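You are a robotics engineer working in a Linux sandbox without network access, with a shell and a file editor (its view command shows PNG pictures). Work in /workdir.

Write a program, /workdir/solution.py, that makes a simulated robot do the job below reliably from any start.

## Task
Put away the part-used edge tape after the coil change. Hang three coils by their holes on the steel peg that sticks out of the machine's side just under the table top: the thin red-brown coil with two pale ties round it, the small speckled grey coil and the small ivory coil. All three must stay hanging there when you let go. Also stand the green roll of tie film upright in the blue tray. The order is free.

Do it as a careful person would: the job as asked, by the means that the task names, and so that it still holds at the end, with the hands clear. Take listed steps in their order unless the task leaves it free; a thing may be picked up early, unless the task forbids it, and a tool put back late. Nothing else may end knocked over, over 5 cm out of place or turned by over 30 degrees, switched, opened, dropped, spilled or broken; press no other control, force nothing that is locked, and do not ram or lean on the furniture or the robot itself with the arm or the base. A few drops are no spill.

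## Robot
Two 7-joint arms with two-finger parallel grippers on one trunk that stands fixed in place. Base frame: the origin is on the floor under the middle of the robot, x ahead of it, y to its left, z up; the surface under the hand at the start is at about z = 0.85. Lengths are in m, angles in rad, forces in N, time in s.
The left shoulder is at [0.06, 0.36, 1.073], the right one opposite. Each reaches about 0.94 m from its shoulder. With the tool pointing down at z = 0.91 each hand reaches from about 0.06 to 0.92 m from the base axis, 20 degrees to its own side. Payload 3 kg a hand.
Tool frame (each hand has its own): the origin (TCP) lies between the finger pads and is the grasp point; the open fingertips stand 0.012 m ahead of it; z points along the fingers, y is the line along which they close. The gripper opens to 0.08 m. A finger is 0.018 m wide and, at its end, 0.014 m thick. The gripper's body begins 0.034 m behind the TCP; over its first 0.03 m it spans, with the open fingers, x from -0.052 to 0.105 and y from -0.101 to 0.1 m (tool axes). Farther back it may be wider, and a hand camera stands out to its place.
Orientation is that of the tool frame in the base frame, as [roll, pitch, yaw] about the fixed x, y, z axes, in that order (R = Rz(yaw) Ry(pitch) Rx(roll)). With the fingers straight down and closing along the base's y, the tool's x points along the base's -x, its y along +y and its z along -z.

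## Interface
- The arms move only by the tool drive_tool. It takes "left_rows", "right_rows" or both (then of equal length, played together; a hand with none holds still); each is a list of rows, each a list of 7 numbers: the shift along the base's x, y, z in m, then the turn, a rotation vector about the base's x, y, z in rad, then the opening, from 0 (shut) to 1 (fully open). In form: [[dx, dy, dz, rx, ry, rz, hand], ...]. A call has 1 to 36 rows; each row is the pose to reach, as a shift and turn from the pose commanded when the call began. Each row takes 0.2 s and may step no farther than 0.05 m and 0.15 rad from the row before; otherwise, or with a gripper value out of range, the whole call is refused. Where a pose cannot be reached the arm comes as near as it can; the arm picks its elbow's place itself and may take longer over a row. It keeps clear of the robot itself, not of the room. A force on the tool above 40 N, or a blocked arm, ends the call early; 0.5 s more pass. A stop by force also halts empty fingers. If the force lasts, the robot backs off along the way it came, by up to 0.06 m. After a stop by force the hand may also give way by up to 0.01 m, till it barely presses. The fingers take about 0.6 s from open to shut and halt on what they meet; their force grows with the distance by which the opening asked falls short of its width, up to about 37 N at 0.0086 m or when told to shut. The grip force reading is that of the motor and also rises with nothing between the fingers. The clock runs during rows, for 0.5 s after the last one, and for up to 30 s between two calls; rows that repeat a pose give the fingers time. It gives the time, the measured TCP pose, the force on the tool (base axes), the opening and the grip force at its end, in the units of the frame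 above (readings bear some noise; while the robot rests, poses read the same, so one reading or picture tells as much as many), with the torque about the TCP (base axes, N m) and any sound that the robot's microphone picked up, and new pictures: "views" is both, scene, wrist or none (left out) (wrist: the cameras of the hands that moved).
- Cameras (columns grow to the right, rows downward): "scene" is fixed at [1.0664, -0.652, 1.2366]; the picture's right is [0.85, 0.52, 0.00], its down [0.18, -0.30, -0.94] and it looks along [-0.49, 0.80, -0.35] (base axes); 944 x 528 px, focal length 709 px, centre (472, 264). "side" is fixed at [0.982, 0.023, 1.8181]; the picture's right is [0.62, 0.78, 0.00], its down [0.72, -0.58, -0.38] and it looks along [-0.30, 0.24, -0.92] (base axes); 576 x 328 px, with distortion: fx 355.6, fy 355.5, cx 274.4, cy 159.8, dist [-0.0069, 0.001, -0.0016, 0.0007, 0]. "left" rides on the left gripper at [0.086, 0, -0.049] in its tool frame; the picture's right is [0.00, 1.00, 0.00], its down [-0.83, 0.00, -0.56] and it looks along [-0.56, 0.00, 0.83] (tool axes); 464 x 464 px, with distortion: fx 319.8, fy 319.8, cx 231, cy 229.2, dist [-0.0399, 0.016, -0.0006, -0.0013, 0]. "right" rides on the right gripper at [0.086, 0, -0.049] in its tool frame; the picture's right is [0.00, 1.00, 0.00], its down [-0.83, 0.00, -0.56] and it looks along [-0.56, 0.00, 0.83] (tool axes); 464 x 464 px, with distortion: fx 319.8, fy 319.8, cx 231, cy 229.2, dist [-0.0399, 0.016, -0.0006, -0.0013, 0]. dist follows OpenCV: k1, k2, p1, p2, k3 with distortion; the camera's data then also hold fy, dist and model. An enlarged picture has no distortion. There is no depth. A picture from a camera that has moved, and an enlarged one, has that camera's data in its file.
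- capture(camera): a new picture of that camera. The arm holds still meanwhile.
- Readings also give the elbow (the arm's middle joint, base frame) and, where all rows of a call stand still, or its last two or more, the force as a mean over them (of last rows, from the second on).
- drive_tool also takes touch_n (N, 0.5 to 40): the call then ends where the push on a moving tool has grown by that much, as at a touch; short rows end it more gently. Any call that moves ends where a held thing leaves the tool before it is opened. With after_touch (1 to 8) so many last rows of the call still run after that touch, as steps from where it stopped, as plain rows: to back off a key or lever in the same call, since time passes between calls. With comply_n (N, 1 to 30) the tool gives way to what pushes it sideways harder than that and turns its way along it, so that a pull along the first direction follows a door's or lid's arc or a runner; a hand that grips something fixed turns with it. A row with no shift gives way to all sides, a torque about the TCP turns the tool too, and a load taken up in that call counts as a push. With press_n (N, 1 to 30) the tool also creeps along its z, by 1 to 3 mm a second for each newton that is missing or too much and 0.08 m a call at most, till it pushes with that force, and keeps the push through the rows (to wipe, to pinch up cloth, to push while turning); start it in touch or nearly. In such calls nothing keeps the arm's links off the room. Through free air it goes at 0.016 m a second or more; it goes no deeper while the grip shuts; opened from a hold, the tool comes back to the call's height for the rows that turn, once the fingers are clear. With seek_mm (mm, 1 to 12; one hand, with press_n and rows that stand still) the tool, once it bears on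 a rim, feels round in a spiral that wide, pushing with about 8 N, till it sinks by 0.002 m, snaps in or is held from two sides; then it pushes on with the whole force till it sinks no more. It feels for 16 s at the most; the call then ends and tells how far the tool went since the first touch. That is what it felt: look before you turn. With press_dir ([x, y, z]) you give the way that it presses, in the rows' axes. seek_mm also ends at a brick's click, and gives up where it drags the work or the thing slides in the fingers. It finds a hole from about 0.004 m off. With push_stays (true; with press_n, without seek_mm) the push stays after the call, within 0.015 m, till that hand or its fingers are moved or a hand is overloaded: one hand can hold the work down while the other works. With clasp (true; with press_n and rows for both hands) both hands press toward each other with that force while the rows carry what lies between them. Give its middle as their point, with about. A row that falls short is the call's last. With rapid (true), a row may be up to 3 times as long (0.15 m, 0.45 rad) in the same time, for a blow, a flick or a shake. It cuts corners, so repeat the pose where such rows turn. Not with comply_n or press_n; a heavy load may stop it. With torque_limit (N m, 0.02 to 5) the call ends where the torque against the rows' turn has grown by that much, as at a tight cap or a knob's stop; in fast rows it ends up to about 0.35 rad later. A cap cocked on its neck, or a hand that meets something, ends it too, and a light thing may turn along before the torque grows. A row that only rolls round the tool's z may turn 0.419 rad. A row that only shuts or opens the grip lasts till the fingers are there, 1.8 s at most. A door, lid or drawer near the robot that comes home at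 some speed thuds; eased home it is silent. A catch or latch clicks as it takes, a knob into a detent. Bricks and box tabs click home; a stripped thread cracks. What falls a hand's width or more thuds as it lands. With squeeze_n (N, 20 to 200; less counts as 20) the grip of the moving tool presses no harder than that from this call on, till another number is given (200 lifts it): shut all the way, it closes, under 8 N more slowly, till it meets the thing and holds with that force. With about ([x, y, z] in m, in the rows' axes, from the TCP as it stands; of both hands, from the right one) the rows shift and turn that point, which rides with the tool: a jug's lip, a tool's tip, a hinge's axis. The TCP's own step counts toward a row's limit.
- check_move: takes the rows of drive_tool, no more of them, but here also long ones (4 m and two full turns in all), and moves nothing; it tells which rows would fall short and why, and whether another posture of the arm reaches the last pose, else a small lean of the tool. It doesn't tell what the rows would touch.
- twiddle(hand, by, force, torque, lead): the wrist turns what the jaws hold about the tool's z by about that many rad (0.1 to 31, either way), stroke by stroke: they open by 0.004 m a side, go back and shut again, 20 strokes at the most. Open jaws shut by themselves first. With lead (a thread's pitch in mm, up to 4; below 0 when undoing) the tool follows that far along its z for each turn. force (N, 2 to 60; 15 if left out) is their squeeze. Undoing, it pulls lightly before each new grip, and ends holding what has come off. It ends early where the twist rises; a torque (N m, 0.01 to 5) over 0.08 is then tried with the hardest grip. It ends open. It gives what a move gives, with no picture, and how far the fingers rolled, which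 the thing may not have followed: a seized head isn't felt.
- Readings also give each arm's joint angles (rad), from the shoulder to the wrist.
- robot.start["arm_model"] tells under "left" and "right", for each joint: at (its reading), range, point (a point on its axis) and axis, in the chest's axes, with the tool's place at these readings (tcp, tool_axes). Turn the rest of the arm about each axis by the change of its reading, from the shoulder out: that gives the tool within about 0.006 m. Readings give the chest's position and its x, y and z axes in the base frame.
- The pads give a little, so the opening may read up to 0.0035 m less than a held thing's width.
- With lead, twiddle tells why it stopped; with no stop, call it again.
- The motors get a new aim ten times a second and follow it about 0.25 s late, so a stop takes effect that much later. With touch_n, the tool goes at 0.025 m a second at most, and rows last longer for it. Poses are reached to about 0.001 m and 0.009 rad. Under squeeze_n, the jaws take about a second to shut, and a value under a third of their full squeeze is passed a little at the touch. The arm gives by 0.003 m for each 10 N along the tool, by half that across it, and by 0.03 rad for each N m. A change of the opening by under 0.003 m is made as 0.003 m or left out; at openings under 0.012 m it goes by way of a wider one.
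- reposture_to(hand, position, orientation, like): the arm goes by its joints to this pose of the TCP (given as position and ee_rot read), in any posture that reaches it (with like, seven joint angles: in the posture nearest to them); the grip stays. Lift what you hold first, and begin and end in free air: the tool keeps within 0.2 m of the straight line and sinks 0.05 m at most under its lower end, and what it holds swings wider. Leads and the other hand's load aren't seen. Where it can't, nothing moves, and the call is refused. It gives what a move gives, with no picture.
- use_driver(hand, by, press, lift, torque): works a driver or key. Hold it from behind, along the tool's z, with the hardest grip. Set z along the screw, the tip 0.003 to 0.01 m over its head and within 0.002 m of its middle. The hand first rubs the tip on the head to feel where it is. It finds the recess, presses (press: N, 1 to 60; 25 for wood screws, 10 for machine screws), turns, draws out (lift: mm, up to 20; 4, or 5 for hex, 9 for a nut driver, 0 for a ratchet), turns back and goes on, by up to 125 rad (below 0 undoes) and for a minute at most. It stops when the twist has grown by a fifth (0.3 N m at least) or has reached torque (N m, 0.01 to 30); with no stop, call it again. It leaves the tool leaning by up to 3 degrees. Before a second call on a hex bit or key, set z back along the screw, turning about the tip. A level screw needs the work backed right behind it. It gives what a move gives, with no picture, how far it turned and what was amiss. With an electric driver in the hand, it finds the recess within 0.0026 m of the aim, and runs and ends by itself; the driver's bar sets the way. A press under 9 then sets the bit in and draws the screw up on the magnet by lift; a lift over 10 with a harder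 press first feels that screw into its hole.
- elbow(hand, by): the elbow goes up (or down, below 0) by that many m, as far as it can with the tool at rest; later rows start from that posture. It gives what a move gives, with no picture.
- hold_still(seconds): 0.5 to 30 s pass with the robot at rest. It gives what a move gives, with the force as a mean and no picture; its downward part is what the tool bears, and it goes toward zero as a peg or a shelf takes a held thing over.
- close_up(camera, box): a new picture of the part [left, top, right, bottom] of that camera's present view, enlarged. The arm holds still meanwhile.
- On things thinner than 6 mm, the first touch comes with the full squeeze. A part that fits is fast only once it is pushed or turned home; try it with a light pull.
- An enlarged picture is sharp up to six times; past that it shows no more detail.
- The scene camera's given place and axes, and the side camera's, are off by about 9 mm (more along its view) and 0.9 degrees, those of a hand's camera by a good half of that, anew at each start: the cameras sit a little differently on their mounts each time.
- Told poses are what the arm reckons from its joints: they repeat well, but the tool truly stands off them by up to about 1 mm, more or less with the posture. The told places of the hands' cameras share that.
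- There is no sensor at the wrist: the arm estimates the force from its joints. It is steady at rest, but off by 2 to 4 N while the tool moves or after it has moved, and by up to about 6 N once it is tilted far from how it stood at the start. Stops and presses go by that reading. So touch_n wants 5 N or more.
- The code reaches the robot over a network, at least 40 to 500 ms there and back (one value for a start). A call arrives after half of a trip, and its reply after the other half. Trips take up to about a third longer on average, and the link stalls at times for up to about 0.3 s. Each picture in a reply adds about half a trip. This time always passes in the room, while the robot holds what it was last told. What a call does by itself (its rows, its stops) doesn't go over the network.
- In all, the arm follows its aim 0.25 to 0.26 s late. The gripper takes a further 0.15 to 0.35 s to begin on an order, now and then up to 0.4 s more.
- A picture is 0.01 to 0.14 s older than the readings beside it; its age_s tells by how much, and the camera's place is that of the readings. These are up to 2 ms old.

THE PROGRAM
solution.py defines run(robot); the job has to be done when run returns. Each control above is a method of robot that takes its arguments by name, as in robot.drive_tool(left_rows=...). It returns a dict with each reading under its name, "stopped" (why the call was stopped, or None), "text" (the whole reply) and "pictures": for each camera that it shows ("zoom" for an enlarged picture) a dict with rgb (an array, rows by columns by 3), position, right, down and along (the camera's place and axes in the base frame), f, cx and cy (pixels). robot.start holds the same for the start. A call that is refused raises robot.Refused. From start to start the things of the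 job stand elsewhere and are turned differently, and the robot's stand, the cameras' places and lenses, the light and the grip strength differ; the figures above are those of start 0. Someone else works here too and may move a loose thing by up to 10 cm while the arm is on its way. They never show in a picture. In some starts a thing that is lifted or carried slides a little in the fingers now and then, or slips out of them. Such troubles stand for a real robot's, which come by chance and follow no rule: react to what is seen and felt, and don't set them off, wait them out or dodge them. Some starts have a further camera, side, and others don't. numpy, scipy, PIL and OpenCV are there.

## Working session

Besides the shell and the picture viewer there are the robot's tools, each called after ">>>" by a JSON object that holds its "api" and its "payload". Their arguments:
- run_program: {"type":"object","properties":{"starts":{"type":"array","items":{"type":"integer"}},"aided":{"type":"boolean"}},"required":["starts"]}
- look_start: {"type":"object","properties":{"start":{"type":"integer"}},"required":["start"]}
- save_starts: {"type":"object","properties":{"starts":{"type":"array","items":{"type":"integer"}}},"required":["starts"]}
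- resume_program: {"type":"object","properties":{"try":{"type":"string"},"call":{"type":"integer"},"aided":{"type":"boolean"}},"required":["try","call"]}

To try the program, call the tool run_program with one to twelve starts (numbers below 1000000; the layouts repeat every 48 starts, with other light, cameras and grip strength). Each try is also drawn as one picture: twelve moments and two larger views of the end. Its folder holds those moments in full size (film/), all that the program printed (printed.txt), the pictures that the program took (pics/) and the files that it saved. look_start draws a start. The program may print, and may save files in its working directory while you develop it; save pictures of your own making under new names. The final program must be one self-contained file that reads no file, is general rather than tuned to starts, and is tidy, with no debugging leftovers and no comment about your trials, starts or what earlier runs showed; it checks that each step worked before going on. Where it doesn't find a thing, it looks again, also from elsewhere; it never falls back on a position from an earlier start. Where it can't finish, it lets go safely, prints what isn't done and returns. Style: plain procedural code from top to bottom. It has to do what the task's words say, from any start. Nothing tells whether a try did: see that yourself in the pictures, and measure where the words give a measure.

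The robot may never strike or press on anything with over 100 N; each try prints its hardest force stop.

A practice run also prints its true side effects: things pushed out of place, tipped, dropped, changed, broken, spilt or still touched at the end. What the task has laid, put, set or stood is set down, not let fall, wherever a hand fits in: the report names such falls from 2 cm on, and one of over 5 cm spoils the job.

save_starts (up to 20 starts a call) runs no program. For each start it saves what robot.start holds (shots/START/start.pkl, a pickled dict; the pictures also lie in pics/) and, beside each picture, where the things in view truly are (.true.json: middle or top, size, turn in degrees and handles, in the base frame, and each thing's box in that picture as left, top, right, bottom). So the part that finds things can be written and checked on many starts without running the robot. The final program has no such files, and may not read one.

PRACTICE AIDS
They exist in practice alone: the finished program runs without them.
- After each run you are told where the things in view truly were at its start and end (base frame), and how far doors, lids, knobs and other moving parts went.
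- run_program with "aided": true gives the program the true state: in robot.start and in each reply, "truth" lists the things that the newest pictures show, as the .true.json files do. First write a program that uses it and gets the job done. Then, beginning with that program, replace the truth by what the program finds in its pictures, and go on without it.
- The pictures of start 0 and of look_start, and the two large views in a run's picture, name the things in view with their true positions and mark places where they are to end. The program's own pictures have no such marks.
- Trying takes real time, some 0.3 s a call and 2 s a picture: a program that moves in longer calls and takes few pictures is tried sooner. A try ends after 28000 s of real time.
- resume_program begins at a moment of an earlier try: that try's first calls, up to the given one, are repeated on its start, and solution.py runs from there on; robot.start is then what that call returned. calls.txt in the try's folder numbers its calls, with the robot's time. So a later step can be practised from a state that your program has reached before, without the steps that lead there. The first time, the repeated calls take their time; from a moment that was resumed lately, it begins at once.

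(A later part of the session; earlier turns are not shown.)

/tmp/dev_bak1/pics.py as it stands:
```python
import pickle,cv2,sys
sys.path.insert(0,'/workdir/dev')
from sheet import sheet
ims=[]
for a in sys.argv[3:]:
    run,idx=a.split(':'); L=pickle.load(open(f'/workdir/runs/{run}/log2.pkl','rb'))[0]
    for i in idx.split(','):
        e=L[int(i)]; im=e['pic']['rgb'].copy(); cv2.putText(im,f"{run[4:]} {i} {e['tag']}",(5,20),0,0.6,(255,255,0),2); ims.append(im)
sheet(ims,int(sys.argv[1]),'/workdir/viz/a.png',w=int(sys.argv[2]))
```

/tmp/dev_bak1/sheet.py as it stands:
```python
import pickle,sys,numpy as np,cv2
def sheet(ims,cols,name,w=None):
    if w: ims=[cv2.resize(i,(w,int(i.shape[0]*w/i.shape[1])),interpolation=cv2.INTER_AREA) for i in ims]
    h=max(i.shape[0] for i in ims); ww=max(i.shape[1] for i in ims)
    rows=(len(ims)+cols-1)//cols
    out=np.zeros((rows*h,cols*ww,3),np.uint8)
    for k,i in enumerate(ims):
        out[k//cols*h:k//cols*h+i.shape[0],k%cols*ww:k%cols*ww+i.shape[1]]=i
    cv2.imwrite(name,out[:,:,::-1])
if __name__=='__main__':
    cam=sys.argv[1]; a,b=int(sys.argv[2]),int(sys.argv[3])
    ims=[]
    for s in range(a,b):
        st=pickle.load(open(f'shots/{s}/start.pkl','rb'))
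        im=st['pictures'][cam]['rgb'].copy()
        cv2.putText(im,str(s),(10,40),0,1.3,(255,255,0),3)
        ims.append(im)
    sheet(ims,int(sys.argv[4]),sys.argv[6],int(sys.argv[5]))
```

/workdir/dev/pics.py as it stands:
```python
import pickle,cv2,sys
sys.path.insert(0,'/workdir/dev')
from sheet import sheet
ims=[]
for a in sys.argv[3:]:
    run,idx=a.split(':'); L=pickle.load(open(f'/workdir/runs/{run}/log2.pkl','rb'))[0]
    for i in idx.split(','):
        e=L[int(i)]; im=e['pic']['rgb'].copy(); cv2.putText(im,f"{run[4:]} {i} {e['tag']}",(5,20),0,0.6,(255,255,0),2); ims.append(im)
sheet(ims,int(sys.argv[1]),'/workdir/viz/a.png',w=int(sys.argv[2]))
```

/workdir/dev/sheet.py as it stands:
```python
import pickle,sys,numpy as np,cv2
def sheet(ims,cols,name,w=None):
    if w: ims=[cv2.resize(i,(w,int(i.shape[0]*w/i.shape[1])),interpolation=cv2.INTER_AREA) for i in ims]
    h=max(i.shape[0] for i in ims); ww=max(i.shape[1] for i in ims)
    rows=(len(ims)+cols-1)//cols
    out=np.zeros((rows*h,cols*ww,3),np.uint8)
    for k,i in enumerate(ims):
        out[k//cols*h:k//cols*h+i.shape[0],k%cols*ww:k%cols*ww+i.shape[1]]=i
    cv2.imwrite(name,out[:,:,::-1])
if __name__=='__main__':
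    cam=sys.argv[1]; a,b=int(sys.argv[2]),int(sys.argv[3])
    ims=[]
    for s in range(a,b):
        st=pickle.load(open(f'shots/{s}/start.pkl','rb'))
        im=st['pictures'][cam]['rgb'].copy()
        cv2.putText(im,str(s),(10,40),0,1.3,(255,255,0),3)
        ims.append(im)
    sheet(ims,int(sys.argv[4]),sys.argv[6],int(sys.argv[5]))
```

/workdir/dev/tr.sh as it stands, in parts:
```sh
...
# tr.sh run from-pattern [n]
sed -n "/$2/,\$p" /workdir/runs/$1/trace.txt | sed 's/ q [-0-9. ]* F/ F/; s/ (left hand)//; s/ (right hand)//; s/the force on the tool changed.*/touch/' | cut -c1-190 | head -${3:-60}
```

>>> {"api": "run_program", "payload": {"starts": [50,52,54,55,56,57,58,60,63,64,65,66], "aided": true}}

```text
start 50: the program ran to its end; ended at 388 s after 144 calls; force stops 0; side effects: none; picture: runs/016_start50/film.png
truly, at the start (base frame, m): red-brown tape coil middle [0.463, 0.322, 0.861], turned -152.0 degrees; coil peg top [0.507, 0.012, 0.757], turned -45.0 degrees; small grey tape coil middle [0.682, 0.112, 0.859], turned -64.0 degrees; small ivory tape coil middle [0.812, 0.354, 0.866], turned 36.0 degrees; green tie film roll middle [0.863, 0.562, 0.886], turned 12.0 degrees; offcut tray top [0.612, 0.565, 0.854], turned 37.0 degrees; blue offcut tray middle [0.612, 0.565, 0.872], turned 37.0 degrees; tape offcut middle [0.604, 0.577, 0.854], turned 37.0 degrees; tape offcut middle [0.598, 0.604, 0.854], turned 37.0 degrees; tape offcut middle [0.632, 0.533, 0.854], turned 37.0 degrees; tape offcut middle [0.627, 0.56, 0.854], turned 37.0 degrees; lid middle [0.778, 0.721, 0.974], turned 135.0 degrees; glue pellet jar middle [0.778, 0.721, 0.914], turned 135.0 degrees
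truly, at the end (base frame, m): red-brown tape coil middle [0.51, 0.015, 0.659], turned -48.0 degrees; coil peg top [0.507, 0.012, 0.757], turned -45.0 degrees; small grey tape coil middle [0.535, 0.04, 0.679], turned -24.0 degrees; small ivory tape coil middle [0.49, -0.005, 0.693], turned 132.0 degrees; green tie film roll middle [0.613, 0.563, 0.891], turned -10.0 degrees; offcut tray top [0.612, 0.565, 0.854], turned 37.0 degrees; tape offcut middle [0.598, 0.604, 0.854], turned 37.0 degrees; tape offcut middle [0.604, 0.577, 0.854], turned 37.0 degrees; blue offcut tray middle [0.612, 0.565, 0.872], turned 37.0 degrees; tape offcut middle [0.627, 0.56, 0.854], turned 37.0 degrees; tape offcut middle [0.632, 0.533, 0.854], turned 37.0 degrees
truly, parts that move: orange tape tip turns from -60 (shut) to 60 (open) degrees: -0 at the start, -0 to -0 on the way, -0 at the end; edge cleaner spray bottle trigger turns from 0 (shut) to 20 (open) degrees: -0 at the start, -0 to -0 on the way, -0 at the end
setback in hang_coil ivory: the grip failed
t 388, 26 pictures

start 52: the program ran to its end; ended at 325 s after 134 calls; force stops 0; side effects: none; picture: runs/016_start52/film.png
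truly, at the start (base frame, m): red-brown tape coil middle [0.552, 0.17, 0.861], turned -135.0 degrees; coil peg top [0.578, -0.129, 0.757], turned -45.0 degrees; small grey tape coil middle [0.738, -0.046, 0.859], turned 34.0 degrees; small ivory tape coil middle [0.856, 0.219, 0.866], turned -135.0 degrees; green tie film roll middle [0.911, 0.393, 0.886], turned 115.0 degrees; offcut tray top [0.742, 0.473, 0.854], turned 117.0 degrees; tape offcut middle [0.701, 0.467, 0.854], turned 117.0 degrees; tape offcut middle [0.729, 0.468, 0.854], turned 117.0 degrees; blue offcut tray middle [0.742, 0.473, 0.872], turned 117.0 degrees
truly, at the end (base frame, m): red-brown tape coil middle [0.583, -0.122, 0.657], turned -46.0 degrees; coil peg top [0.578, -0.129, 0.757], turned -45.0 degrees; small grey tape coil middle [0.603, -0.104, 0.679], turned 136.0 degrees; small ivory tape coil middle [0.56, -0.147, 0.693], turned -46.0 degrees; green tie film roll middle [0.741, 0.473, 0.891], turned 116.0 degrees; offcut tray top [0.742, 0.473, 0.854], turned 117.0 degrees
truly, parts that move: edge cleaner spray bottle trigger turns from 0 (shut) to 20 (open) degrees: -0 at the start, -0 to -0 on the way, -0 at the end
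t 325, 24 pictures

start 54: the program ran to its end; ended at 343 s after 139 calls; force stops 0; side effects: none; picture: runs/016_start54/film.png
truly, at the start (base frame, m): red-brown tape coil middle [0.501, 0.321, 0.861], turned 47.0 degrees; coil peg top [0.542, 0.047, 0.757], turned -45.0 degrees; small grey tape coil middle [0.692, 0.122, 0.859], turned -111.0 degrees; small ivory tape coil middle [0.785, 0.416, 0.866], turned 49.0 degrees; green tie film roll middle [0.904, 0.639, 0.886], turned -99.0 degrees; offcut tray top [0.706, 0.611, 0.854], turned 68.0 degrees; tape offcut middle [0.674, 0.637, 0.854], turned 68.0 degrees; tape offcut middle [0.693, 0.617, 0.854], turned 68.0 degrees; blue offcut tray middle [0.706, 0.611, 0.872], turned 68.0 degrees
truly, at the end (base frame, m): red-brown tape coil middle [0.547, 0.052, 0.659], turned 134.0 degrees; coil peg top [0.542, 0.047, 0.757], turned -45.0 degrees; small grey tape coil middle [0.57, 0.075, 0.679], turned -43.0 degrees; small ivory tape coil middle [0.526, 0.031, 0.693], turned 132.0 degrees; green tie film roll middle [0.705, 0.608, 0.891], turned -144.0 degrees; offcut tray top [0.706, 0.611, 0.854], turned 68.0 degrees
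truly, parts that move: orange tape tip turns from -60 (shut) to 60 (open) degrees: -0 at the start, -0 to -0 on the way, -0 at the end; edge cleaner spray bottle trigger turns from 0 (shut) to 20 (open) degrees: -0 at the start, -0 to -0 on the way, -0 at the end
t 343, 26 pictures

start 55: the program ran to its end; ended at 410 s after 183 calls; force stops 0; side effects: none; picture: runs/016_start55/film.png
truly, at the start (base frame, m): red-brown tape coil middle [0.563, 0.366, 0.861], turned 54.0 degrees; coil peg top [0.613, 0.047, 0.757], turned -45.0 degrees; small grey tape coil middle [0.821, 0.138, 0.859], turned 145.0 degrees; small ivory tape coil middle [0.891, 0.396, 0.866], turned -135.0 degrees; green tie film roll middle [0.823, 0.665, 0.886], turned -49.0 degrees; offcut tray top [0.703, 0.61, 0.854], turned -46.0 degrees; tape offcut middle [0.674, 0.585, 0.854], turned -46.0 degrees; tape offcut middle [0.7, 0.594, 0.854], turned -46.0 degrees; blue offcut tray middle [0.703, 0.61, 0.872], turned -46.0 degrees; tape offcut middle [0.714, 0.619, 0.854], turned -46.0 degrees
truly, at the end (base frame, m): red-brown tape coil middle [0.619, 0.054, 0.656], turned 135.0 degrees; coil peg top [0.613, 0.047, 0.757], turned -45.0 degrees; small grey tape coil middle [0.64, 0.071, 0.678], turned -55.0 degrees; small ivory tape coil middle [0.594, 0.028, 0.693], turned -46.0 degrees; green tie film roll middle [0.702, 0.607, 0.891], turned -53.0 degrees; offcut tray top [0.702, 0.608, 0.854], turned -47.0 degrees
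truly, parts that move: edge cleaner spray bottle trigger turns from 0 (shut) to 20 (open) degrees: -0 at the start, -0 to -0 on the way, -0 at the end
setback in hang_coil grey: it slipped out of the fingers
setback in hang_coil ivory: it slipped out of the fingers
setback in stand_roll roll: it slipped out of the fingers
t 410, 32 pictures

start 56: the program ran to its end; ended at 367 s after 163 calls; force stops 0; side effects: none; picture: runs/016_start56/film.png
truly, at the start (base frame, m): red-brown tape coil middle [0.552, 0.24, 0.861], turned -135.0 degrees; coil peg top [0.578, -0.059, 0.757], turned -45.0 degrees; small grey tape coil middle [0.809, 0.02, 0.859], turned 143.0 degrees; small ivory tape coil middle [0.878, 0.273, 0.866], turned 131.0 degrees; green tie film roll middle [0.906, 0.552, 0.886], turned -38.0 degrees; offcut tray top [0.694, 0.516, 0.854], turned 136.0 degrees; hard felt pad middle [0.933, 0.113, 0.862], turned -55.0 degrees; tape offcut middle [0.658, 0.497, 0.854], turned 136.0 degrees; part label middle [0.976, -0.113, 0.868], turned -135.0 degrees; oak drawer panel middle [0.976, -0.113, 0.859], turned -135.0 degrees; tape offcut middle [0.684, 0.507, 0.854], turned 136.0 degrees; blue offcut tray middle [0.694, 0.516, 0.872], turned 136.0 degrees
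truly, at the end (base frame, m): red-brown tape coil middle [0.584, -0.053, 0.658], turned -45.0 degrees; coil peg top [0.578, -0.059, 0.757], turned -45.0 degrees; small grey tape coil middle [0.606, -0.031, 0.679], turned -64.0 degrees; small ivory tape coil middle [0.56, -0.076, 0.693], turned 156.0 degrees; green tie film roll middle [0.698, 0.518, 0.891], turned -38.0 degrees; offcut tray top [0.694, 0.516, 0.854], turned 136.0 degrees
truly, parts that move: orange tape tip turns from -60 (shut) to 60 (open) degrees: -0 at the start, -0 to -0 on the way, -0 at the end
setback in hang_coil grey: it is no longer where it was
setback in hang_coil red: it slipped out of the fingers
setback in hang_coil red: it slipped out of the fingers
t 367, 30 pictures

start 57: the program ran to its end; ended at 318 s after 140 calls; force stops 0; side effects: none; picture: runs/016_start57/film.png
truly, at the start (base frame, m): red-brown tape coil middle [0.503, 0.368, 0.861], turned -48.0 degrees; coil peg top [0.578, 0.012, 0.757], turned -45.0 degrees; small grey tape coil middle [0.747, 0.081, 0.859], turned 16.0 degrees; small ivory tape coil middle [0.834, 0.396, 0.866], turned 40.0 degrees; green tie film roll middle [0.878, 0.596, 0.886], turned 18.0 degrees; offcut tray top [0.677, 0.556, 0.854], turned 41.0 degrees; blue offcut tray middle [0.677, 0.556, 0.872], turned 41.0 degrees; tape offcut middle [0.668, 0.568, 0.854], turned 41.0 degrees; tape offcut middle [0.661, 0.595, 0.854], turned 41.0 degrees; tape offcut middle [0.692, 0.553, 0.854], turned 41.0 degrees; tape offcut middle [0.699, 0.526, 0.854], turned 41.0 degrees
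truly, at the end (base frame, m): red-brown tape coil middle [0.588, 0.023, 0.658], turned -26.0 degrees; coil peg top [0.578, 0.012, 0.757], turned -45.0 degrees; small grey tape coil middle [0.608, 0.042, 0.678], turned 132.0 degrees; small ivory tape coil middle [0.561, -0.005, 0.692], turned 131.0 degrees; green tie film roll middle [0.676, 0.556, 0.891], turned 55.0 degrees; offcut tray top [0.677, 0.556, 0.854], turned 41.0 degrees
truly, parts that move: orange tape tip turns from -60 (shut) to 60 (open) degrees: -0 at the start, -0 to -0 on the way, -0 at the end; edge cleaner spray bottle trigger turns from 0 (shut) to 20 (open) degrees: -0 at the start, -0 to -0 on the way, -0 at the end
t 318, 26 pictures

start 58: the program ran to its end; ended at 657 s after 270 calls; force stops 0; side effects: offcut was pushed out of place; offcut was pushed out of place; offcut tray was pushed out of place; picture: runs/016_start58/film.png
truly, at the start (base frame, m): red-brown tape coil middle [0.478, 0.3, 0.861], turned -56.0 degrees; coil peg top [0.542, -0.023, 0.757], turned -45.0 degrees; small grey tape coil middle [0.694, 0.115, 0.859], turned 149.0 degrees; small ivory tape coil middle [0.793, 0.362, 0.866], turned 51.0 degrees; green tie film roll middle [0.878, 0.564, 0.886], turned -17.0 degrees; offcut tray top [0.698, 0.521, 0.854], turned -129.0 degrees; tape offcut middle [0.67, 0.547, 0.854], turned -129.0 degrees; tape offcut middle [0.682, 0.522, 0.854], turned -129.0 degrees; blue offcut tray middle [0.698, 0.521, 0.872], turned -129.0 degrees; tape offcut middle [0.708, 0.512, 0.854], turned -129.0 degrees; tape offcut middle [0.72, 0.487, 0.854], turned -129.0 degrees; lid middle [0.813, 0.686, 0.974], turned 135.0 degrees; part label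 middle [0.94, -0.078, 0.868], turned -135.0 degrees
truly, at the end (base frame, m): red-brown tape coil middle [0.554, -0.012, 0.658], turned -24.0 degrees; coil peg top [0.542, -0.023, 0.757], turned -45.0 degrees; small grey tape coil middle [0.575, 0.009, 0.678], turned -51.0 degrees; small ivory tape coil middle [0.525, -0.041, 0.693], turned 127.0 degrees; green tie film roll middle [0.67, 0.275, 0.892], turned -179.0 degrees; offcut tray top [0.655, 0.279, 0.854], turned 75.0 degrees
truly, parts that move: edge cleaner spray bottle trigger turns from 0 (shut) to 20 (open) degrees: -0 at the start, -0 to -0 on the way, -0 at the end
setback in hang_coil grey: it is no longer where it was
setback in hang_coil red: it slipped out of the fingers
setback in stand_roll roll: something lies where it was to be set down
setback in stand_roll roll: it slipped out of the fingers
setback in stand_roll roll: something lies where it was to be set down
setback in stand_roll roll: something lies where it was to be set down
setback in stand_roll roll: the grip failed
setback in stand_roll roll: it slipped out of the fingers
t 657, 44 pictures

start 60: the program ran to its end; ended at 356 s after 157 calls; force stops 0; side effects: none; picture: runs/016_start60/film.png
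truly, at the start (base frame, m): red-brown tape coil middle [0.516, 0.346, 0.861], turned -135.0 degrees; coil peg top [0.542, 0.047, 0.757], turned -45.0 degrees; small grey tape coil middle [0.698, 0.118, 0.859], turned 132.0 degrees; small ivory tape coil middle [0.82, 0.396, 0.866], turned -135.0 degrees; green tie film roll middle [0.924, 0.5, 0.886], turned 80.0 degrees; offcut tray top [0.681, 0.629, 0.854], turned 149.0 degrees; tape offcut middle [0.65, 0.602, 0.854], turned 148.0 degrees; tape offcut middle [0.673, 0.617, 0.854], turned 148.0 degrees; blue offcut tray middle [0.681, 0.629, 0.872], turned 149.0 degrees; tape offcut middle [0.68, 0.644, 0.854], turned 148.0 degrees; tape offcut middle [0.703, 0.66, 0.854], turned 149.0 degrees
truly, at the end (base frame, m): red-brown tape coil middle [0.55, 0.055, 0.657], turned -45.0 degrees; coil peg top [0.542, 0.047, 0.757], turned -45.0 degrees; small grey tape coil middle [0.573, 0.078, 0.678], turned -64.0 degrees; small ivory tape coil middle [0.525, 0.03, 0.693], turned -45.0 degrees; green tie film roll middle [0.681, 0.63, 0.891], turned 87.0 degrees; offcut tray top [0.681, 0.629, 0.854], turned 148.0 degrees
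truly, parts that move: orange tape tip turns from -60 (shut) to 60 (open) degrees: -0 at the start, -0 to -0 on the way, -0 at the end; edge cleaner spray bottle trigger turns from 0 (shut) to 20 (open) degrees: -0 at the start, -0 to -0 on the way, -0 at the end
setback in hang_coil red: it slipped out of the fingers
setback in hang_coil red: it slipped out of the fingers
t 356, 28 pictures

start 63: the program ran to its end; ended at 336 s after 134 calls; force stops 0; side effects: none; picture: runs/016_start63/film.png
truly, at the start (base frame, m): red-brown tape coil middle [0.505, 0.307, 0.861], turned 133.0 degrees; coil peg top [0.542, -0.023, 0.757], turned -45.0 degrees; small grey tape coil middle [0.684, 0.079, 0.859], turned 95.0 degrees; small ivory tape coil middle [0.82, 0.325, 0.866], turned -135.0 degrees; green tie film roll middle [0.918, 0.429, 0.886], turned -87.0 degrees; offcut tray top [0.682, 0.56, 0.854], turned -44.0 degrees; tape offcut middle [0.653, 0.535, 0.854], turned -44.0 degrees; tape offcut middle [0.679, 0.545, 0.854], turned -44.0 degrees; blue offcut tray middle [0.682, 0.56, 0.872], turned -44.0 degrees; tape offcut middle [0.692, 0.569, 0.854], turned -44.0 degrees; tape offcut middle [0.718, 0.579, 0.854], turned -44.0 degrees
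truly, at the end (base frame, m): red-brown tape coil middle [0.548, -0.018, 0.658], turned 154.0 degrees; coil peg top [0.542, -0.023, 0.757], turned -45.0 degrees; small grey tape coil middle [0.567, 0.001, 0.679], turned 141.0 degrees; small ivory tape coil middle [0.524, -0.04, 0.693], turned -47.0 degrees; green tie film roll middle [0.68, 0.56, 0.891], turned -86.0 degrees; offcut tray top [0.682, 0.56, 0.854], turned -44.0 degrees
t 336, 24 pictures

start 64: the program ran to its end; ended at 368 s after 165 calls; force stops 0; side effects: none; picture: runs/016_start64/film.png
truly, at the start (base frame, m): red-brown tape coil middle [0.552, 0.099, 0.861], turned -135.0 degrees; coil peg top [0.578, -0.2, 0.757], turned -45.0 degrees; small grey tape coil middle [0.771, -0.095, 0.859], turned 140.0 degrees; small ivory tape coil middle [0.856, 0.148, 0.866], turned -135.0 degrees; green tie film roll middle [0.74, 0.47, 0.886], turned -167.0 degrees; offcut tray top [0.716, 0.28, 0.854], turned 54.0 degrees; tape offcut middle [0.691, 0.313, 0.854], turned 54.0 degrees; tape offcut middle [0.705, 0.289, 0.854], turned 54.0 degrees; blue offcut tray middle [0.716, 0.28, 0.872], turned 54.0 degrees; tape offcut middle [0.731, 0.28, 0.854], turned 54.0 degrees; tape offcut middle [0.745, 0.256, 0.854], turned 54.0 degrees; lid middle [0.849, 0.509, 0.974], turned 135.0 degrees; glue pellet jar middle [0.849, 0.509, 0.914], turned 135.0 degrees
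truly, at the end (base frame, m): red-brown tape coil middle [0.582, -0.195, 0.658], turned -45.0 degrees; coil peg top [0.578, -0.2, 0.757], turned -45.0 degrees; small grey tape coil middle [0.602, -0.176, 0.679], turned -52.0 degrees; small ivory tape coil middle [0.559, -0.218, 0.693], turned -75.0 degrees; green tie film roll middle [0.74, 0.47, 0.886], turned -167.0 degrees; offcut tray top [0.716, 0.28, 0.854], turned 54.0 degrees
setback in stand_roll roll: the roll or the tray wasn't found
setback in stand_roll roll: the roll or the tray wasn't found
not done: the green roll doesn't stand in the tray
t 368, 37 pictures

start 65: the program ran to its end; ended at 369 s after 144 calls; force stops 0; side effects: none; picture: runs/016_start65/film.png
truly, at the start (base frame, m): red-brown tape coil middle [0.552, 0.24, 0.861], turned -135.0 degrees; coil peg top [0.578, -0.059, 0.757], turned -45.0 degrees; small grey tape coil middle [0.783, 0.023, 0.859], turned 145.0 degrees; small ivory tape coil middle [0.856, 0.29, 0.866], turned -135.0 degrees; green tie film roll middle [0.979, 0.383, 0.886], turned -122.0 degrees; offcut tray top [0.689, 0.516, 0.854], turned 72.0 degrees; blue offcut tray middle [0.689, 0.516, 0.872], turned 72.0 degrees; tape offcut middle [0.676, 0.522, 0.854], turned 72.0 degrees; tape offcut middle [0.656, 0.541, 0.854], turned 72.0 degrees; tape offcut middle [0.704, 0.521, 0.854], turned 72.0 degrees; tape offcut middle [0.724, 0.502, 0.854], turned 72.0 degrees; part label middle [0.976, -0.113, 0.868], turned -135.0 degrees; oak drawer panel middle [0.976, -0.113, 0.859], turned -135.0 degrees; hard felt pad middle [0.933, 0.113, 0.862], turned -55.0 degrees
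truly, at the end (base frame, m): red-brown tape coil middle [0.583, -0.053, 0.658], turned -46.0 degrees; coil peg top [0.578, -0.059, 0.757], turned -45.0 degrees; small grey tape coil middle [0.603, -0.033, 0.679], turned -52.0 degrees; small ivory tape coil middle [0.56, -0.076, 0.693], turned -46.0 degrees; green tie film roll middle [0.682, 0.513, 0.891], turned -119.0 degrees; offcut tray top [0.689, 0.516, 0.854], turned 72.0 degrees
truly, parts that move: orange tape tip turns from -60 (shut) to 60 (open) degrees: -0 at the start, -0 to -0 on the way, -0 at the end
setback in hang_coil grey: it slipped out of the fingers
t 369, 26 pictures

start 66: the program ran to its end; ended at 337 s after 133 calls; force stops 0; side effects: none; picture: runs/016_start66/film.png
truly, at the start (base frame, m): red-brown tape coil middle [0.552, 0.028, 0.861], turned -135.0 degrees; coil peg top [0.578, -0.271, 0.757], turned -45.0 degrees; small grey tape coil middle [0.749, -0.179, 0.859], turned 80.0 degrees; small ivory tape coil middle [0.868, 0.106, 0.866], turned -42.0 degrees; green tie film roll middle [0.824, 0.334, 0.886], turned -61.0 degrees; offcut tray top [0.676, 0.294, 0.854], turned 150.0 degrees; tape offcut middle [0.645, 0.267, 0.854], turned 149.0 degrees; blue offcut tray middle [0.676, 0.294, 0.872], turned 150.0 degrees; tape offcut middle [0.668, 0.283, 0.854], turned 150.0 degrees; tape offcut middle [0.675, 0.31, 0.854], turned 149.0 degrees; tape offcut middle [0.698, 0.325, 0.854], turned 150.0 degrees; lid middle [0.849, 0.438, 0.974], turned 135.0 degrees; glue pellet jar middle [0.849, 0.438, 0.914], turned 135.0 degrees
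truly, at the end (base frame, m): red-brown tape coil middle [0.586, -0.262, 0.658], turned -44.0 degrees; coil peg top [0.578, -0.271, 0.757], turned -45.0 degrees; small grey tape coil middle [0.607, -0.242, 0.678], turned 143.0 degrees; small ivory tape coil middle [0.561, -0.287, 0.693], turned -20.0 degrees; green tie film roll middle [0.673, 0.293, 0.891], turned -54.0 degrees; offcut tray top [0.676, 0.294, 0.854], turned 149.0 degrees
t 337, 24 pictures
```

```bash
cd /workdir; sed -n '/PIC .* locate_roll/,$p' runs/016_start58/trace.txt | sed 's/ q [-0-9. ]* F/ F/; s/the force on the tool changed.*/touch/' | grep -v -E "core|cup|jar" | cut -c1-150 | head -64; python3 dev/pics.py 5 280 016_start58:28,29,30,31,32,33,34 016_start64:21,22,23
```

```text
PIC 25 locate_roll left
SEE tray tray 0.697 0.521 0.850 0.09 err -1 0 -4
SEE roll roll 0.880 0.565 0.886 0.06 err 2 1 0
SEE plan roll 0.000 0.000 0.021 25.000 0.060 0.032 0.002 0.002 0.000 1.000 1.000 0.01 
  l t315 approach>travel p 0.811 0.533 1.060 e 0.3/0.001 F 2 2 1 w 0.0798 g0  
  l t317 stand_roll>approach p 0.869 0.547 0.972 e 0.6/0.004 F 1 1 1 w 0.0798 g0  
PIC 26 approach left
SEE roll roll 0.879 0.563 0.886 0.05 err 1 -1 0
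  l t321 take>feel p 0.880 0.563 0.907 e 0.4/0.002 F 2 1 1 w 0.0798 g0  
  l t323 take>set_fingers p 0.880 0.563 0.907 e 0.3/0.002 F 2 0 1 w 0.0585 g25  
  l t324 carry_across>carry_to p 0.880 0.564 0.922 e 0.8/0.002 F 3 1 -1 w 0.0585 g24  
  l t325 carry_across>carry_to p 0.850 0.557 0.924 e 1.4/0.004 F 4 3 2 w 0.0590 g25  
  l t326 carry_across>carry_to p 0.849 0.557 0.968 e 0.4/0.002 F 3 2 -2 w 0.0590 g25  
  l t329 carry_across>carry_to p 0.697 0.521 0.972 e 0.7/0.004 F 3 1 -2 w 0.0590 g26  
  l t332 set_down>carry_by_feel p 0.698 0.521 0.929 e 23.1/0.006 F 2 1 2 w 0.0590 g25 stopped in row 11 (left hand): touch
  l t334 set_down>carry_by_feel p 0.697 0.521 0.929 e 23.0/0.004 F 1 1 2 w 0.0590 g25 stopped in row 3 (left hand): touch
setback in stand_roll roll: something lies where it was to be set down
  l t340 put_away>recover p 0.879 0.563 0.925 e 2.6/0.005 F 0 2 4 w 0.0575 g25  
  l t342 recover>feel p 0.879 0.563 0.925 e 21.7/0.006 F 1 1 1 w 0.0575 g24 stopped in row 3 (left hand): touch
  l t343 let_go>set_fingers p 0.879 0.563 0.925 e 0.7/0.000 F 2 1 1 w 0.0801 g0  
  l t345 recover>let_go p 0.869 0.545 0.990 e 0.7/0.000 F 1 1 -1 w 0.0801 g0  
  l t346 let_go>rise p 0.810 0.532 1.060 e 0.9/0.002 F 3 1 0 w 0.0801 g0  
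  l t348 look>travel p 0.746 0.532 1.241 e 0.6/0.004 F 5 2 2 w 0.0801 g0  
PIC 27 locate_roll left
SEE tray tray 0.688 0.522 0.850 0.08 err -1 0 -4
SEE roll roll 0.882 0.564 0.886 0.06 err 2 0 0
SEE plan roll 0.000 0.000 0.021 25.000 0.060 0.043 0.002 0.002 0.000 1.000 1.000 0.01 
  l t352 approach>travel p 0.813 0.532 1.060 e 0.4/0.002 F 1 2 2 w 0.0801 g0  
  l t354 stand_roll>approach p 0.872 0.546 0.972 e 0.6/0.003 F 2 2 2 w 0.0801 g0  
PIC 28 approach left
SEE roll roll 0.881 0.562 0.886 0.05 err 1 -2 0
  l t358 take>feel p 0.881 0.562 0.907 e 0.4/0.001 F 2 1 2 w 0.0801 g0  
  l t360 take>set_fingers p 0.881 0.562 0.907 e 0.5/0.002 F 2 1 2 w 0.0575 g24  
  l t360 carry_across>carry_to p 0.881 0.562 0.922 e 0.6/0.000 F 2 1 -3 w 0.0575 g24  
  l t362 carry_across>carry_to p 0.840 0.555 0.923 e 0.2/0.004 F 3 1 -2 w 0.0575 g24  
  l t363 carry_across>carry_to p 0.840 0.556 0.968 e 0.4/0.004 F 2 2 -2 w 0.0575 g24  
  l t366 carry_across>carry_to p 0.703 0.526 0.972 e 15.8/0.104 F 3 1 -0 w 0.0268 g0 stopped in row 10 (left hand): the held thing left the tool; the 
setback in stand_roll roll: it slipped out of the fingers
  l t367 recover>set_fingers p 0.704 0.526 0.972 e 0.5/0.001 F 3 2 0 w 0.0798 g0  
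  l t369 recover>rise p 0.704 0.526 1.060 e 0.3/0.001 F 2 1 -0 w 0.0798 g0  
  l t371 look>travel p 0.742 0.531 1.241 e 0.8/0.003 F 3 1 0 w 0.0798 g0  
PIC 29 locate_roll left
SEE tray tray 0.682 0.533 0.850 0.31 err -0 -0 -4
SEE lying roll 0.707 0.578 0.885 0.16 err -1 1 1
SEE plan roll 0.000 0.000 0.027 65.000 0.015 0.000 0.018 0.003 0.000 0.000 0.000 0.03 
  l t390 approach>travel p 0.667 0.605 1.060 e 0.3/0.004 F 3 0 1 w 0.0798 g0  
  l t392 stand_roll>approach p 0.667 0.606 0.950 e 0.9/0.004 F 2 0 1 w 0.0798 g0  
PIC 30 approach left
SEE lying roll 0.715 0.574 0.885 0.27 err 7 -3 1
  l t397 take>feel p 0.693 0.589 0.885 e 0.2/0.004 F 3 1 1 w 0.0798 g0  
  l t402 take>set_fingers p 0.693 0.589 0.885 e 0.3/0.004 F 2 0 1 w 0.0603 g24  
  l t403 carry_across>carry_to p 0.693 0.589 0.899 e 1.1/0.003 F 3 1 -4 w 0.0603 g24  
  l t410 carry_across>carry_to p 0.697 0.301 0.894 e 0.9/0.005 F -1 1 -5 w 0.0603 g24  
  l t411 set_down>carry_by_feel p 0.697 0.301 0.885 e 11.2/0.002 F -1 -0 -0 w 0.0603 g24 stopped in row 4 (left hand): touch
  l t413 set_down>carry_by_feel p 0.697 0.301 0.885 e 11.2/0.003 F -2 1 -0 w 0.0603 g24 stopped in row 3 (left hand): touch
  l t414 let_go>set_fingers p 0.697 0.301 0.885 e 0.0/0.000 F -2 0 -1 w 0.0801 g0  
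  l t416 set_down>let_go p 0.718 0.299 0.950 e 1.0/0.002 F -2 -1 -2 w 0.0801 g0  
  l t417 let_go>rise p 0.718 0.300 1.060 e 0.8/0.003 F -2 -0 -2 w 0.0801 g0  
  l t420 look>travel p 0.633 0.414 1.241 e 0.2/0.003 F 5 0 1 w 0.0801 g0  
PIC 31 locate_roll left
SEE tray tray 0.682 0.358 0.850 0.13 err -0 -0 -4
SEE lying roll 0.678 0.311 0.885 0.16 err -0 -1 2
SEE plan roll 0.000 0.000 0.027 65.000 0.060 0.000 0.026 0.005 5.000 0.000 1.000 0.03 
  l t428 approach>travel p 0.630 0.314 1.060 e 0.6/0.003 F 3 2 0 w 0.0801 g0  
```

View /workdir/viz/a.png

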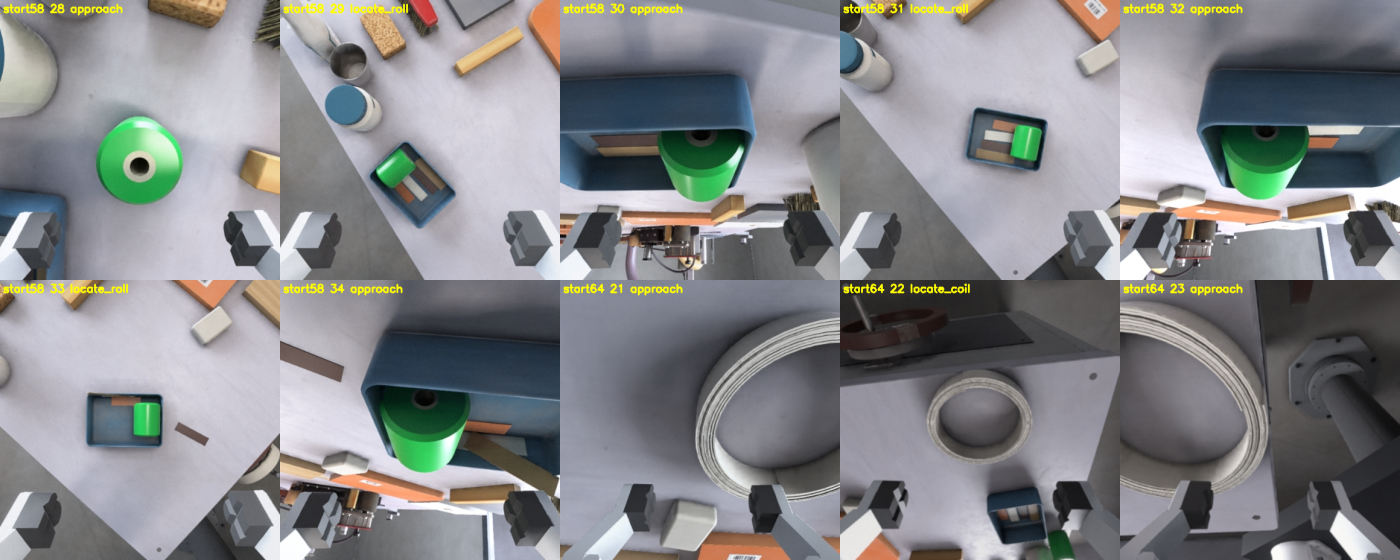

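```bash
cd /workdir; grep "core" runs/016_start58/trace.txt | tr '\n' ' '; echo; sed -n '/PIC .* locate_roll/,$p' runs/016_start64/trace.txt | grep -E "PIC|SEE (roll|tray|lying)|setback" | cut -c1-150 | head -34; python3 dev/pics.py 4 350 016_start64:25,26,27,28
```

```text
SEE core core 10.817 0.00  SEE core core 11.089 0.00  SEE core core 10.868 0.00  SEE core core 11.152 0.00  SEE core core 18.540 0.00  SEE core core 17.532 0.00  SEE core core 15.754 0.00  SEE core core 16.547 0.00  SEE core core 14.622 0.00  SEE core core 9.044 0.00  SEE core core 9.176 0.00  SEE core core 12.304 0.00  SEE core core 11.005 0.00  
```

View /workdir/viz/a.png

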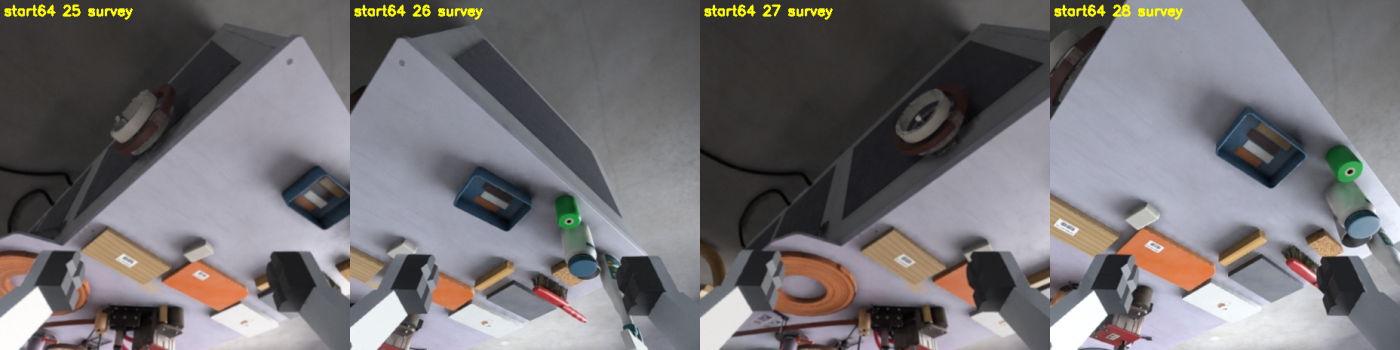

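```bash
cd /workdir && wc -l dev/p_*.py && cat dev/p_head.py dev/p_motion.py
```

```text
   50 dev/p_head.py
  310 dev/p_job.py
  224 dev/p_job0.py
  129 dev/p_look.py
  212 dev/p_motion.py
  218 dev/p_plan.py
  377 dev/p_see.py
   41 dev/p_trace.py
   22 dev/p_truth.py
 1583 total
"""Hang three tape coils on the machine's peg and stand the green film roll in the blue tray.

Everything is found with the cameras on the hands. The right hand hangs the coils; the left hand brings
it those that it can't reach and sees to the roll. Each step is checked by sight or touch and tried anew
if it didn't work.
"""
from itertools import product, takewhile

import cv2
import numpy as np
from scipy import ndimage
from scipy.spatial import cKDTree
from scipy.spatial.transform import Rotation

UP = np.array([0.0, 0.0, 1.0])
TABLE = 0.85

# Sizes of the things. "outer" and "inner" are radii, "wall" is what the jaws read, "grasp" the TCP's height.
COILS = {
    "red": dict(outer=0.1275, inner=0.0995, height=0.022, wall=0.029, grasp=0.014),
    "grey": dict(outer=0.0943, inner=0.0752, height=0.018, wall=0.018, grasp=0.014),
    "ivory": dict(outer=0.0833, inner=0.0683, height=0.032, wall=0.018, grasp=0.019),
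}
ROLL_RADIUS, ROLL_HEIGHT = 0.03, 0.072
CORE_AT_TOP, CORE_AT_FOOT = 0.0109, 0.0091
TRAY_HALF, TRAY_RIM, TRAY_FLOOR = np.array([0.085, 0.06]), 0.045, 0.005
JAR, LID, CUP = dict(outer=0.043, height=0.112), dict(outer=0.036, height=0.131), dict(outer=0.039, height=0.08)
OBSTACLES = [*COILS.items(), ("roll", dict(outer=0.04, height=ROLL_HEIGHT)), ("jar", JAR), ("jar", LID), ("cup", CUP)]
CLUTTER_HEIGHT = 0.035

# The peg is a rod that rises toward its free end, where a stud stands on it. Lengths count from the stud's top.
PEG_DEPTH, PEG_RISE, PEG_LENGTH = 0.093, np.radians(5), 0.118
STUD_RADIUS, STUD_HEIGHT = 0.007, 0.013

PARK = {"left": (0.30, 0.60, 1.15), "right": (0.38, -0.42, 1.15)}
LOOKOUTS = [("right", 0.65, -0.10), ("left", 0.65, 0.36), ("right", 0.65, -0.35), ("left", 0.80, 0.20),
            ("right", 0.75, 0.10), ("left", 0.75, 0.55)]
HANGING_POSTURE = [-0.55, 1.2, 0.5, 2.15, 2.05, 1.2, -0.35]

readings = {}   # the robot's latest readings
arms = {}       # per hand: its kinematics and its camera's mount
aim = {}        # per hand: the pose last commanded
opening = {}    # per hand: the opening last commanded
held = {}       # the present grip: hand, width, gap to open to, and the poses it has come through
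places = {}     # where things were last seen
world = {}      # what else is known of the scene and the job


class Setback(Exception):
    """A step did not work out."""


# ---------------------------------------------------------------- geometry

def unit(a):
    return np.asarray(a, float) / np.linalg.norm(a)


def level(a):
    return np.array([a[0], a[1], 0.0])


def at_height(p, z):
    return np.array([p[0], p[1], z])


def turn(axis, angle):
    x, y, z = axis
    k = np.array([[0, -z, y], [z, 0, -x], [-y, x, 0]])
    return np.eye(3) + np.sin(angle) * k + (1 - np.cos(angle)) * k @ k


def rotvec(matrix):
    return Rotation.from_matrix(matrix).as_rotvec()


def circle(count):
    angles = np.linspace(0, 2 * np.pi, count, endpoint=False)
    return np.column_stack([np.cos(angles), np.sin(angles), 0 * angles])


def grid(centre, half, step):
    """Points round `centre` at its height, in rows and columns."""
    x, y = np.meshgrid(*[np.arange(-half, half + 1e-6, step)] * 2)
    return centre + np.stack([x, y, 0 * x], -1)


def tool_axes(closing, pointing):
    """The tool's axes as columns, from the line of closing and the way the fingers point."""
    z = unit(pointing)
    y = unit(closing - z * (z @ closing))
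    return np.column_stack([np.cross(y, z), y, z])


# ---------------------------------------------------------------- the arms' kinematics

def read_arm(start, hand):
    model, chest = start["arm_model"][hand], np.array(start["chest position"])
    left, _, right = np.linalg.svd(np.array(model["tool_axes"]).T)
    low, high = np.array(model["range"]).T
    camera, (p, axes) = start["pictures"][hand], pose(hand)
    return dict(at=np.array(model["at"]), low=low, high=high, points=np.array(model["point"]) + chest,
                axes=[unit(a) for a in model["axis"]], tcp=np.array(model["tcp"]) + chest, tool=left @ right,
                camera=(np.array(camera["position"]) - p) @ axes, view=np.array(camera["along"]) @ axes,
                camera_shift=np.zeros(3))


def forward(hand, q):
    """The tool's place and axes, and the joints' points and axes, at these joint angles."""
    arm, rot, shift = arms[hand], np.eye(3), np.zeros(3)
    points, axes = np.zeros((7, 3)), np.zeros((7, 3))
    for i in range(7):
        points[i], axes[i] = rot @ arm["points"][i] + shift, rot @ arm["axes"][i]
        rot = rot @ turn(arm["axes"][i], q[i] - arm["at"][i])
        shift = points[i] - rot @ arm["points"][i]
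    return rot @ arm["tcp"] + shift, rot @ arm["tool"], points, axes


def inverse(hand, p, axes, like):
    """Joint angles near `like` that put the tool at this pose, clear of their ends; else None."""
    low, high = arms[hand]["low"] + 0.08, arms[hand]["high"] - 0.08
    low[3] = 0.55
    q = np.clip(like, low, high)
    for _ in range(60):
        now, rot, points, joint_axes = forward(hand, q)
        error = np.r_[p - now, 0.3 * rotvec(axes @ rot.T)]
        if np.linalg.norm(error) < 5e-4:
            return q
        jacobian = np.vstack([np.cross(joint_axes, now - points).T, 0.3 * joint_axes.T])
        step = jacobian.T @ np.linalg.solve(jacobian @ jacobian.T + 2e-4 * np.eye(6), error)
        q = np.clip(q + step * min(1.0, 0.3 / np.abs(step).max()), low, high)
    return None


def shoulder(hand):
    return arms[hand]["points"][0]


def outward(hand, p):
    return unit(level(p - shoulder(hand)))


def posture(hand, p, axes):
    """Joint angles for a pose with the fingers pointing down or forward and down, elbow up."""
    out = outward(hand, p)
    sign = arms[hand]["axes"][0][2]
    pitch = np.arctan2(axes[:, 2] @ out, -axes[2, 2])
    yaw = np.arctan2(-axes[:, 1] @ out, axes[:, 1] @ np.cross(UP, out))
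    wrist = (-sign * yaw + 3.9) % (2 * np.pi) - 3.9
    return inverse(hand, p, axes, [sign * np.arctan2(out[1], out[0]), 0.4, 0, 1.7, 0, 1.0 - pitch, wrist])


# ---------------------------------------------------------------- moving

def note(reply):
    readings.update(reply)
    return reply


def pose(hand):
    return (np.array(readings[hand + "_position"]),
            Rotation.from_euler("xyz", readings[hand + "_ee_rot"]).as_matrix())


def joints(hand):
    return np.array(readings[hand + "_joint angles"])


def width(hand):
    return readings[hand + "_grip_width"]


def follow(robot, hand, path, **options):
    """Drive through a list of poses; True if the tool came to the last one unhindered."""
    for first in range(0, len(path), 36):
        part = path[first:first + 36]
        p0, axes0 = aim[hand]
        rows = [np.r_[p - p0, rotvec(axes @ axes0.T), opening[hand]].tolist() for p, axes in part]
        reply = note(robot.drive_tool(**{hand + "_rows": rows}, **options))
        trace(hand, part[-1], reply)  #DEV
        if reply["stopped"] or np.linalg.norm(pose(hand)[0] - part[-1][0]) > 0.005:
            aim[hand] = pose(hand)
            return False
        aim[hand] = part[-1]
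    return True


def eased(steps):
    """Fractions of a way that begins and ends gently, in steps of 1 / `steps` at the most."""
    n = max(1, int(np.ceil(1.5 * steps)))
    s = np.arange(1, n + 1) / n
    return s * s * (3 - 2 * s)


def line(start, end, step):
    (p0, axes0), (p1, axes1) = start, end
    swing = rotvec(axes1 @ axes0.T)
    steps = max(np.linalg.norm(p1 - p0) / step, np.linalg.norm(swing) / 0.13)
    return [(p0 + s * (p1 - p0), Rotation.from_rotvec(s * swing).as_matrix() @ axes0) for s in eased(steps)]


def joint_line(hand, q0, q1):
    """The tool's poses while all joints go evenly from one posture to another."""
    poses = [forward(hand, q0 + s * (q1 - q0))[:2] for s in np.linspace(0, 1, 21)]
    steps = max(max(np.linalg.norm(p1 - p0) / 0.035, np.linalg.norm(rotvec(axes1 @ axes0.T)) / 0.125)
                for (p0, axes0), (p1, axes1) in zip(poses, poses[1:]))
    return [forward(hand, q0 + s * (q1 - q0))[:2] for s in eased(20 * steps)]


def move(robot, hand, p, axes=None, step=0.04, **options):
    """Go straight to a pose; True if the tool got there unhindered."""
    goal = (np.array(p, float), aim[hand][1] if axes is None else axes)
    return follow(robot, hand, line(aim[hand], goal, step), **options)


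def feel(robot, hand, p, axes=None, force=7):
    """Go straight to a pose, slowly and only as far as the first touch; True if there was none."""
    return move(robot, hand, p, axes, step=0.007, touch_n=force)


def travel(robot, hand, p, axes):
    """Take the arm by its joints to a pose in free air."""
    p = np.array(p, float)
    q = posture(hand, p, axes)
    if q is None:
        raise Setback("the %s hand can't reach a place it needs" % hand)
    try:
        reply = note(robot.reposture_to(hand=hand, position=p.tolist(), like=q.tolist(),
                                        orientation=Rotation.from_matrix(axes).as_euler("xyz").tolist()))
    except robot.Refused as why:
        raise Setback("the %s arm found no way: %s" % (hand, why))
    trace(hand, (p, axes), reply)  #DEV
    if reply["stopped"] or np.linalg.norm(pose(hand)[0] - p) > 0.005:
        aim[hand] = pose(hand)
        raise Setback("the %s arm was stopped on its way" % hand)
    aim[hand] = (p, axes)


def set_fingers(robot, hand, gap, **options):
    opening[hand] = float(np.clip(gap / 0.08, 0, 1))
    follow(robot, hand, [aim[hand]], **options)


def overhead(hand, p):
    """A place clear of everything on the table, over p or a little nearer where the arm is stretched."""
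    back = np.clip(np.linalg.norm(level(p - shoulder(hand))) - 0.72, 0, 0.06)
    return at_height(p, TABLE + 0.21) - back * outward(hand, p)


def rise(robot, hand):
    if aim[hand][0][2] < TABLE + 0.2:
        move(robot, hand, overhead(hand, aim[hand][0]))


def park(robot, hand):
    if np.linalg.norm(aim[hand][0] - PARK[hand]) > 0.01:
        rise(robot, hand)
        travel(robot, hand, PARK[hand], tool_axes(np.array([0.0, 1.0, 0.0]), -UP))


def make_way_for(robot, hand):
    park(robot, "left" if hand == "right" else "right")
```

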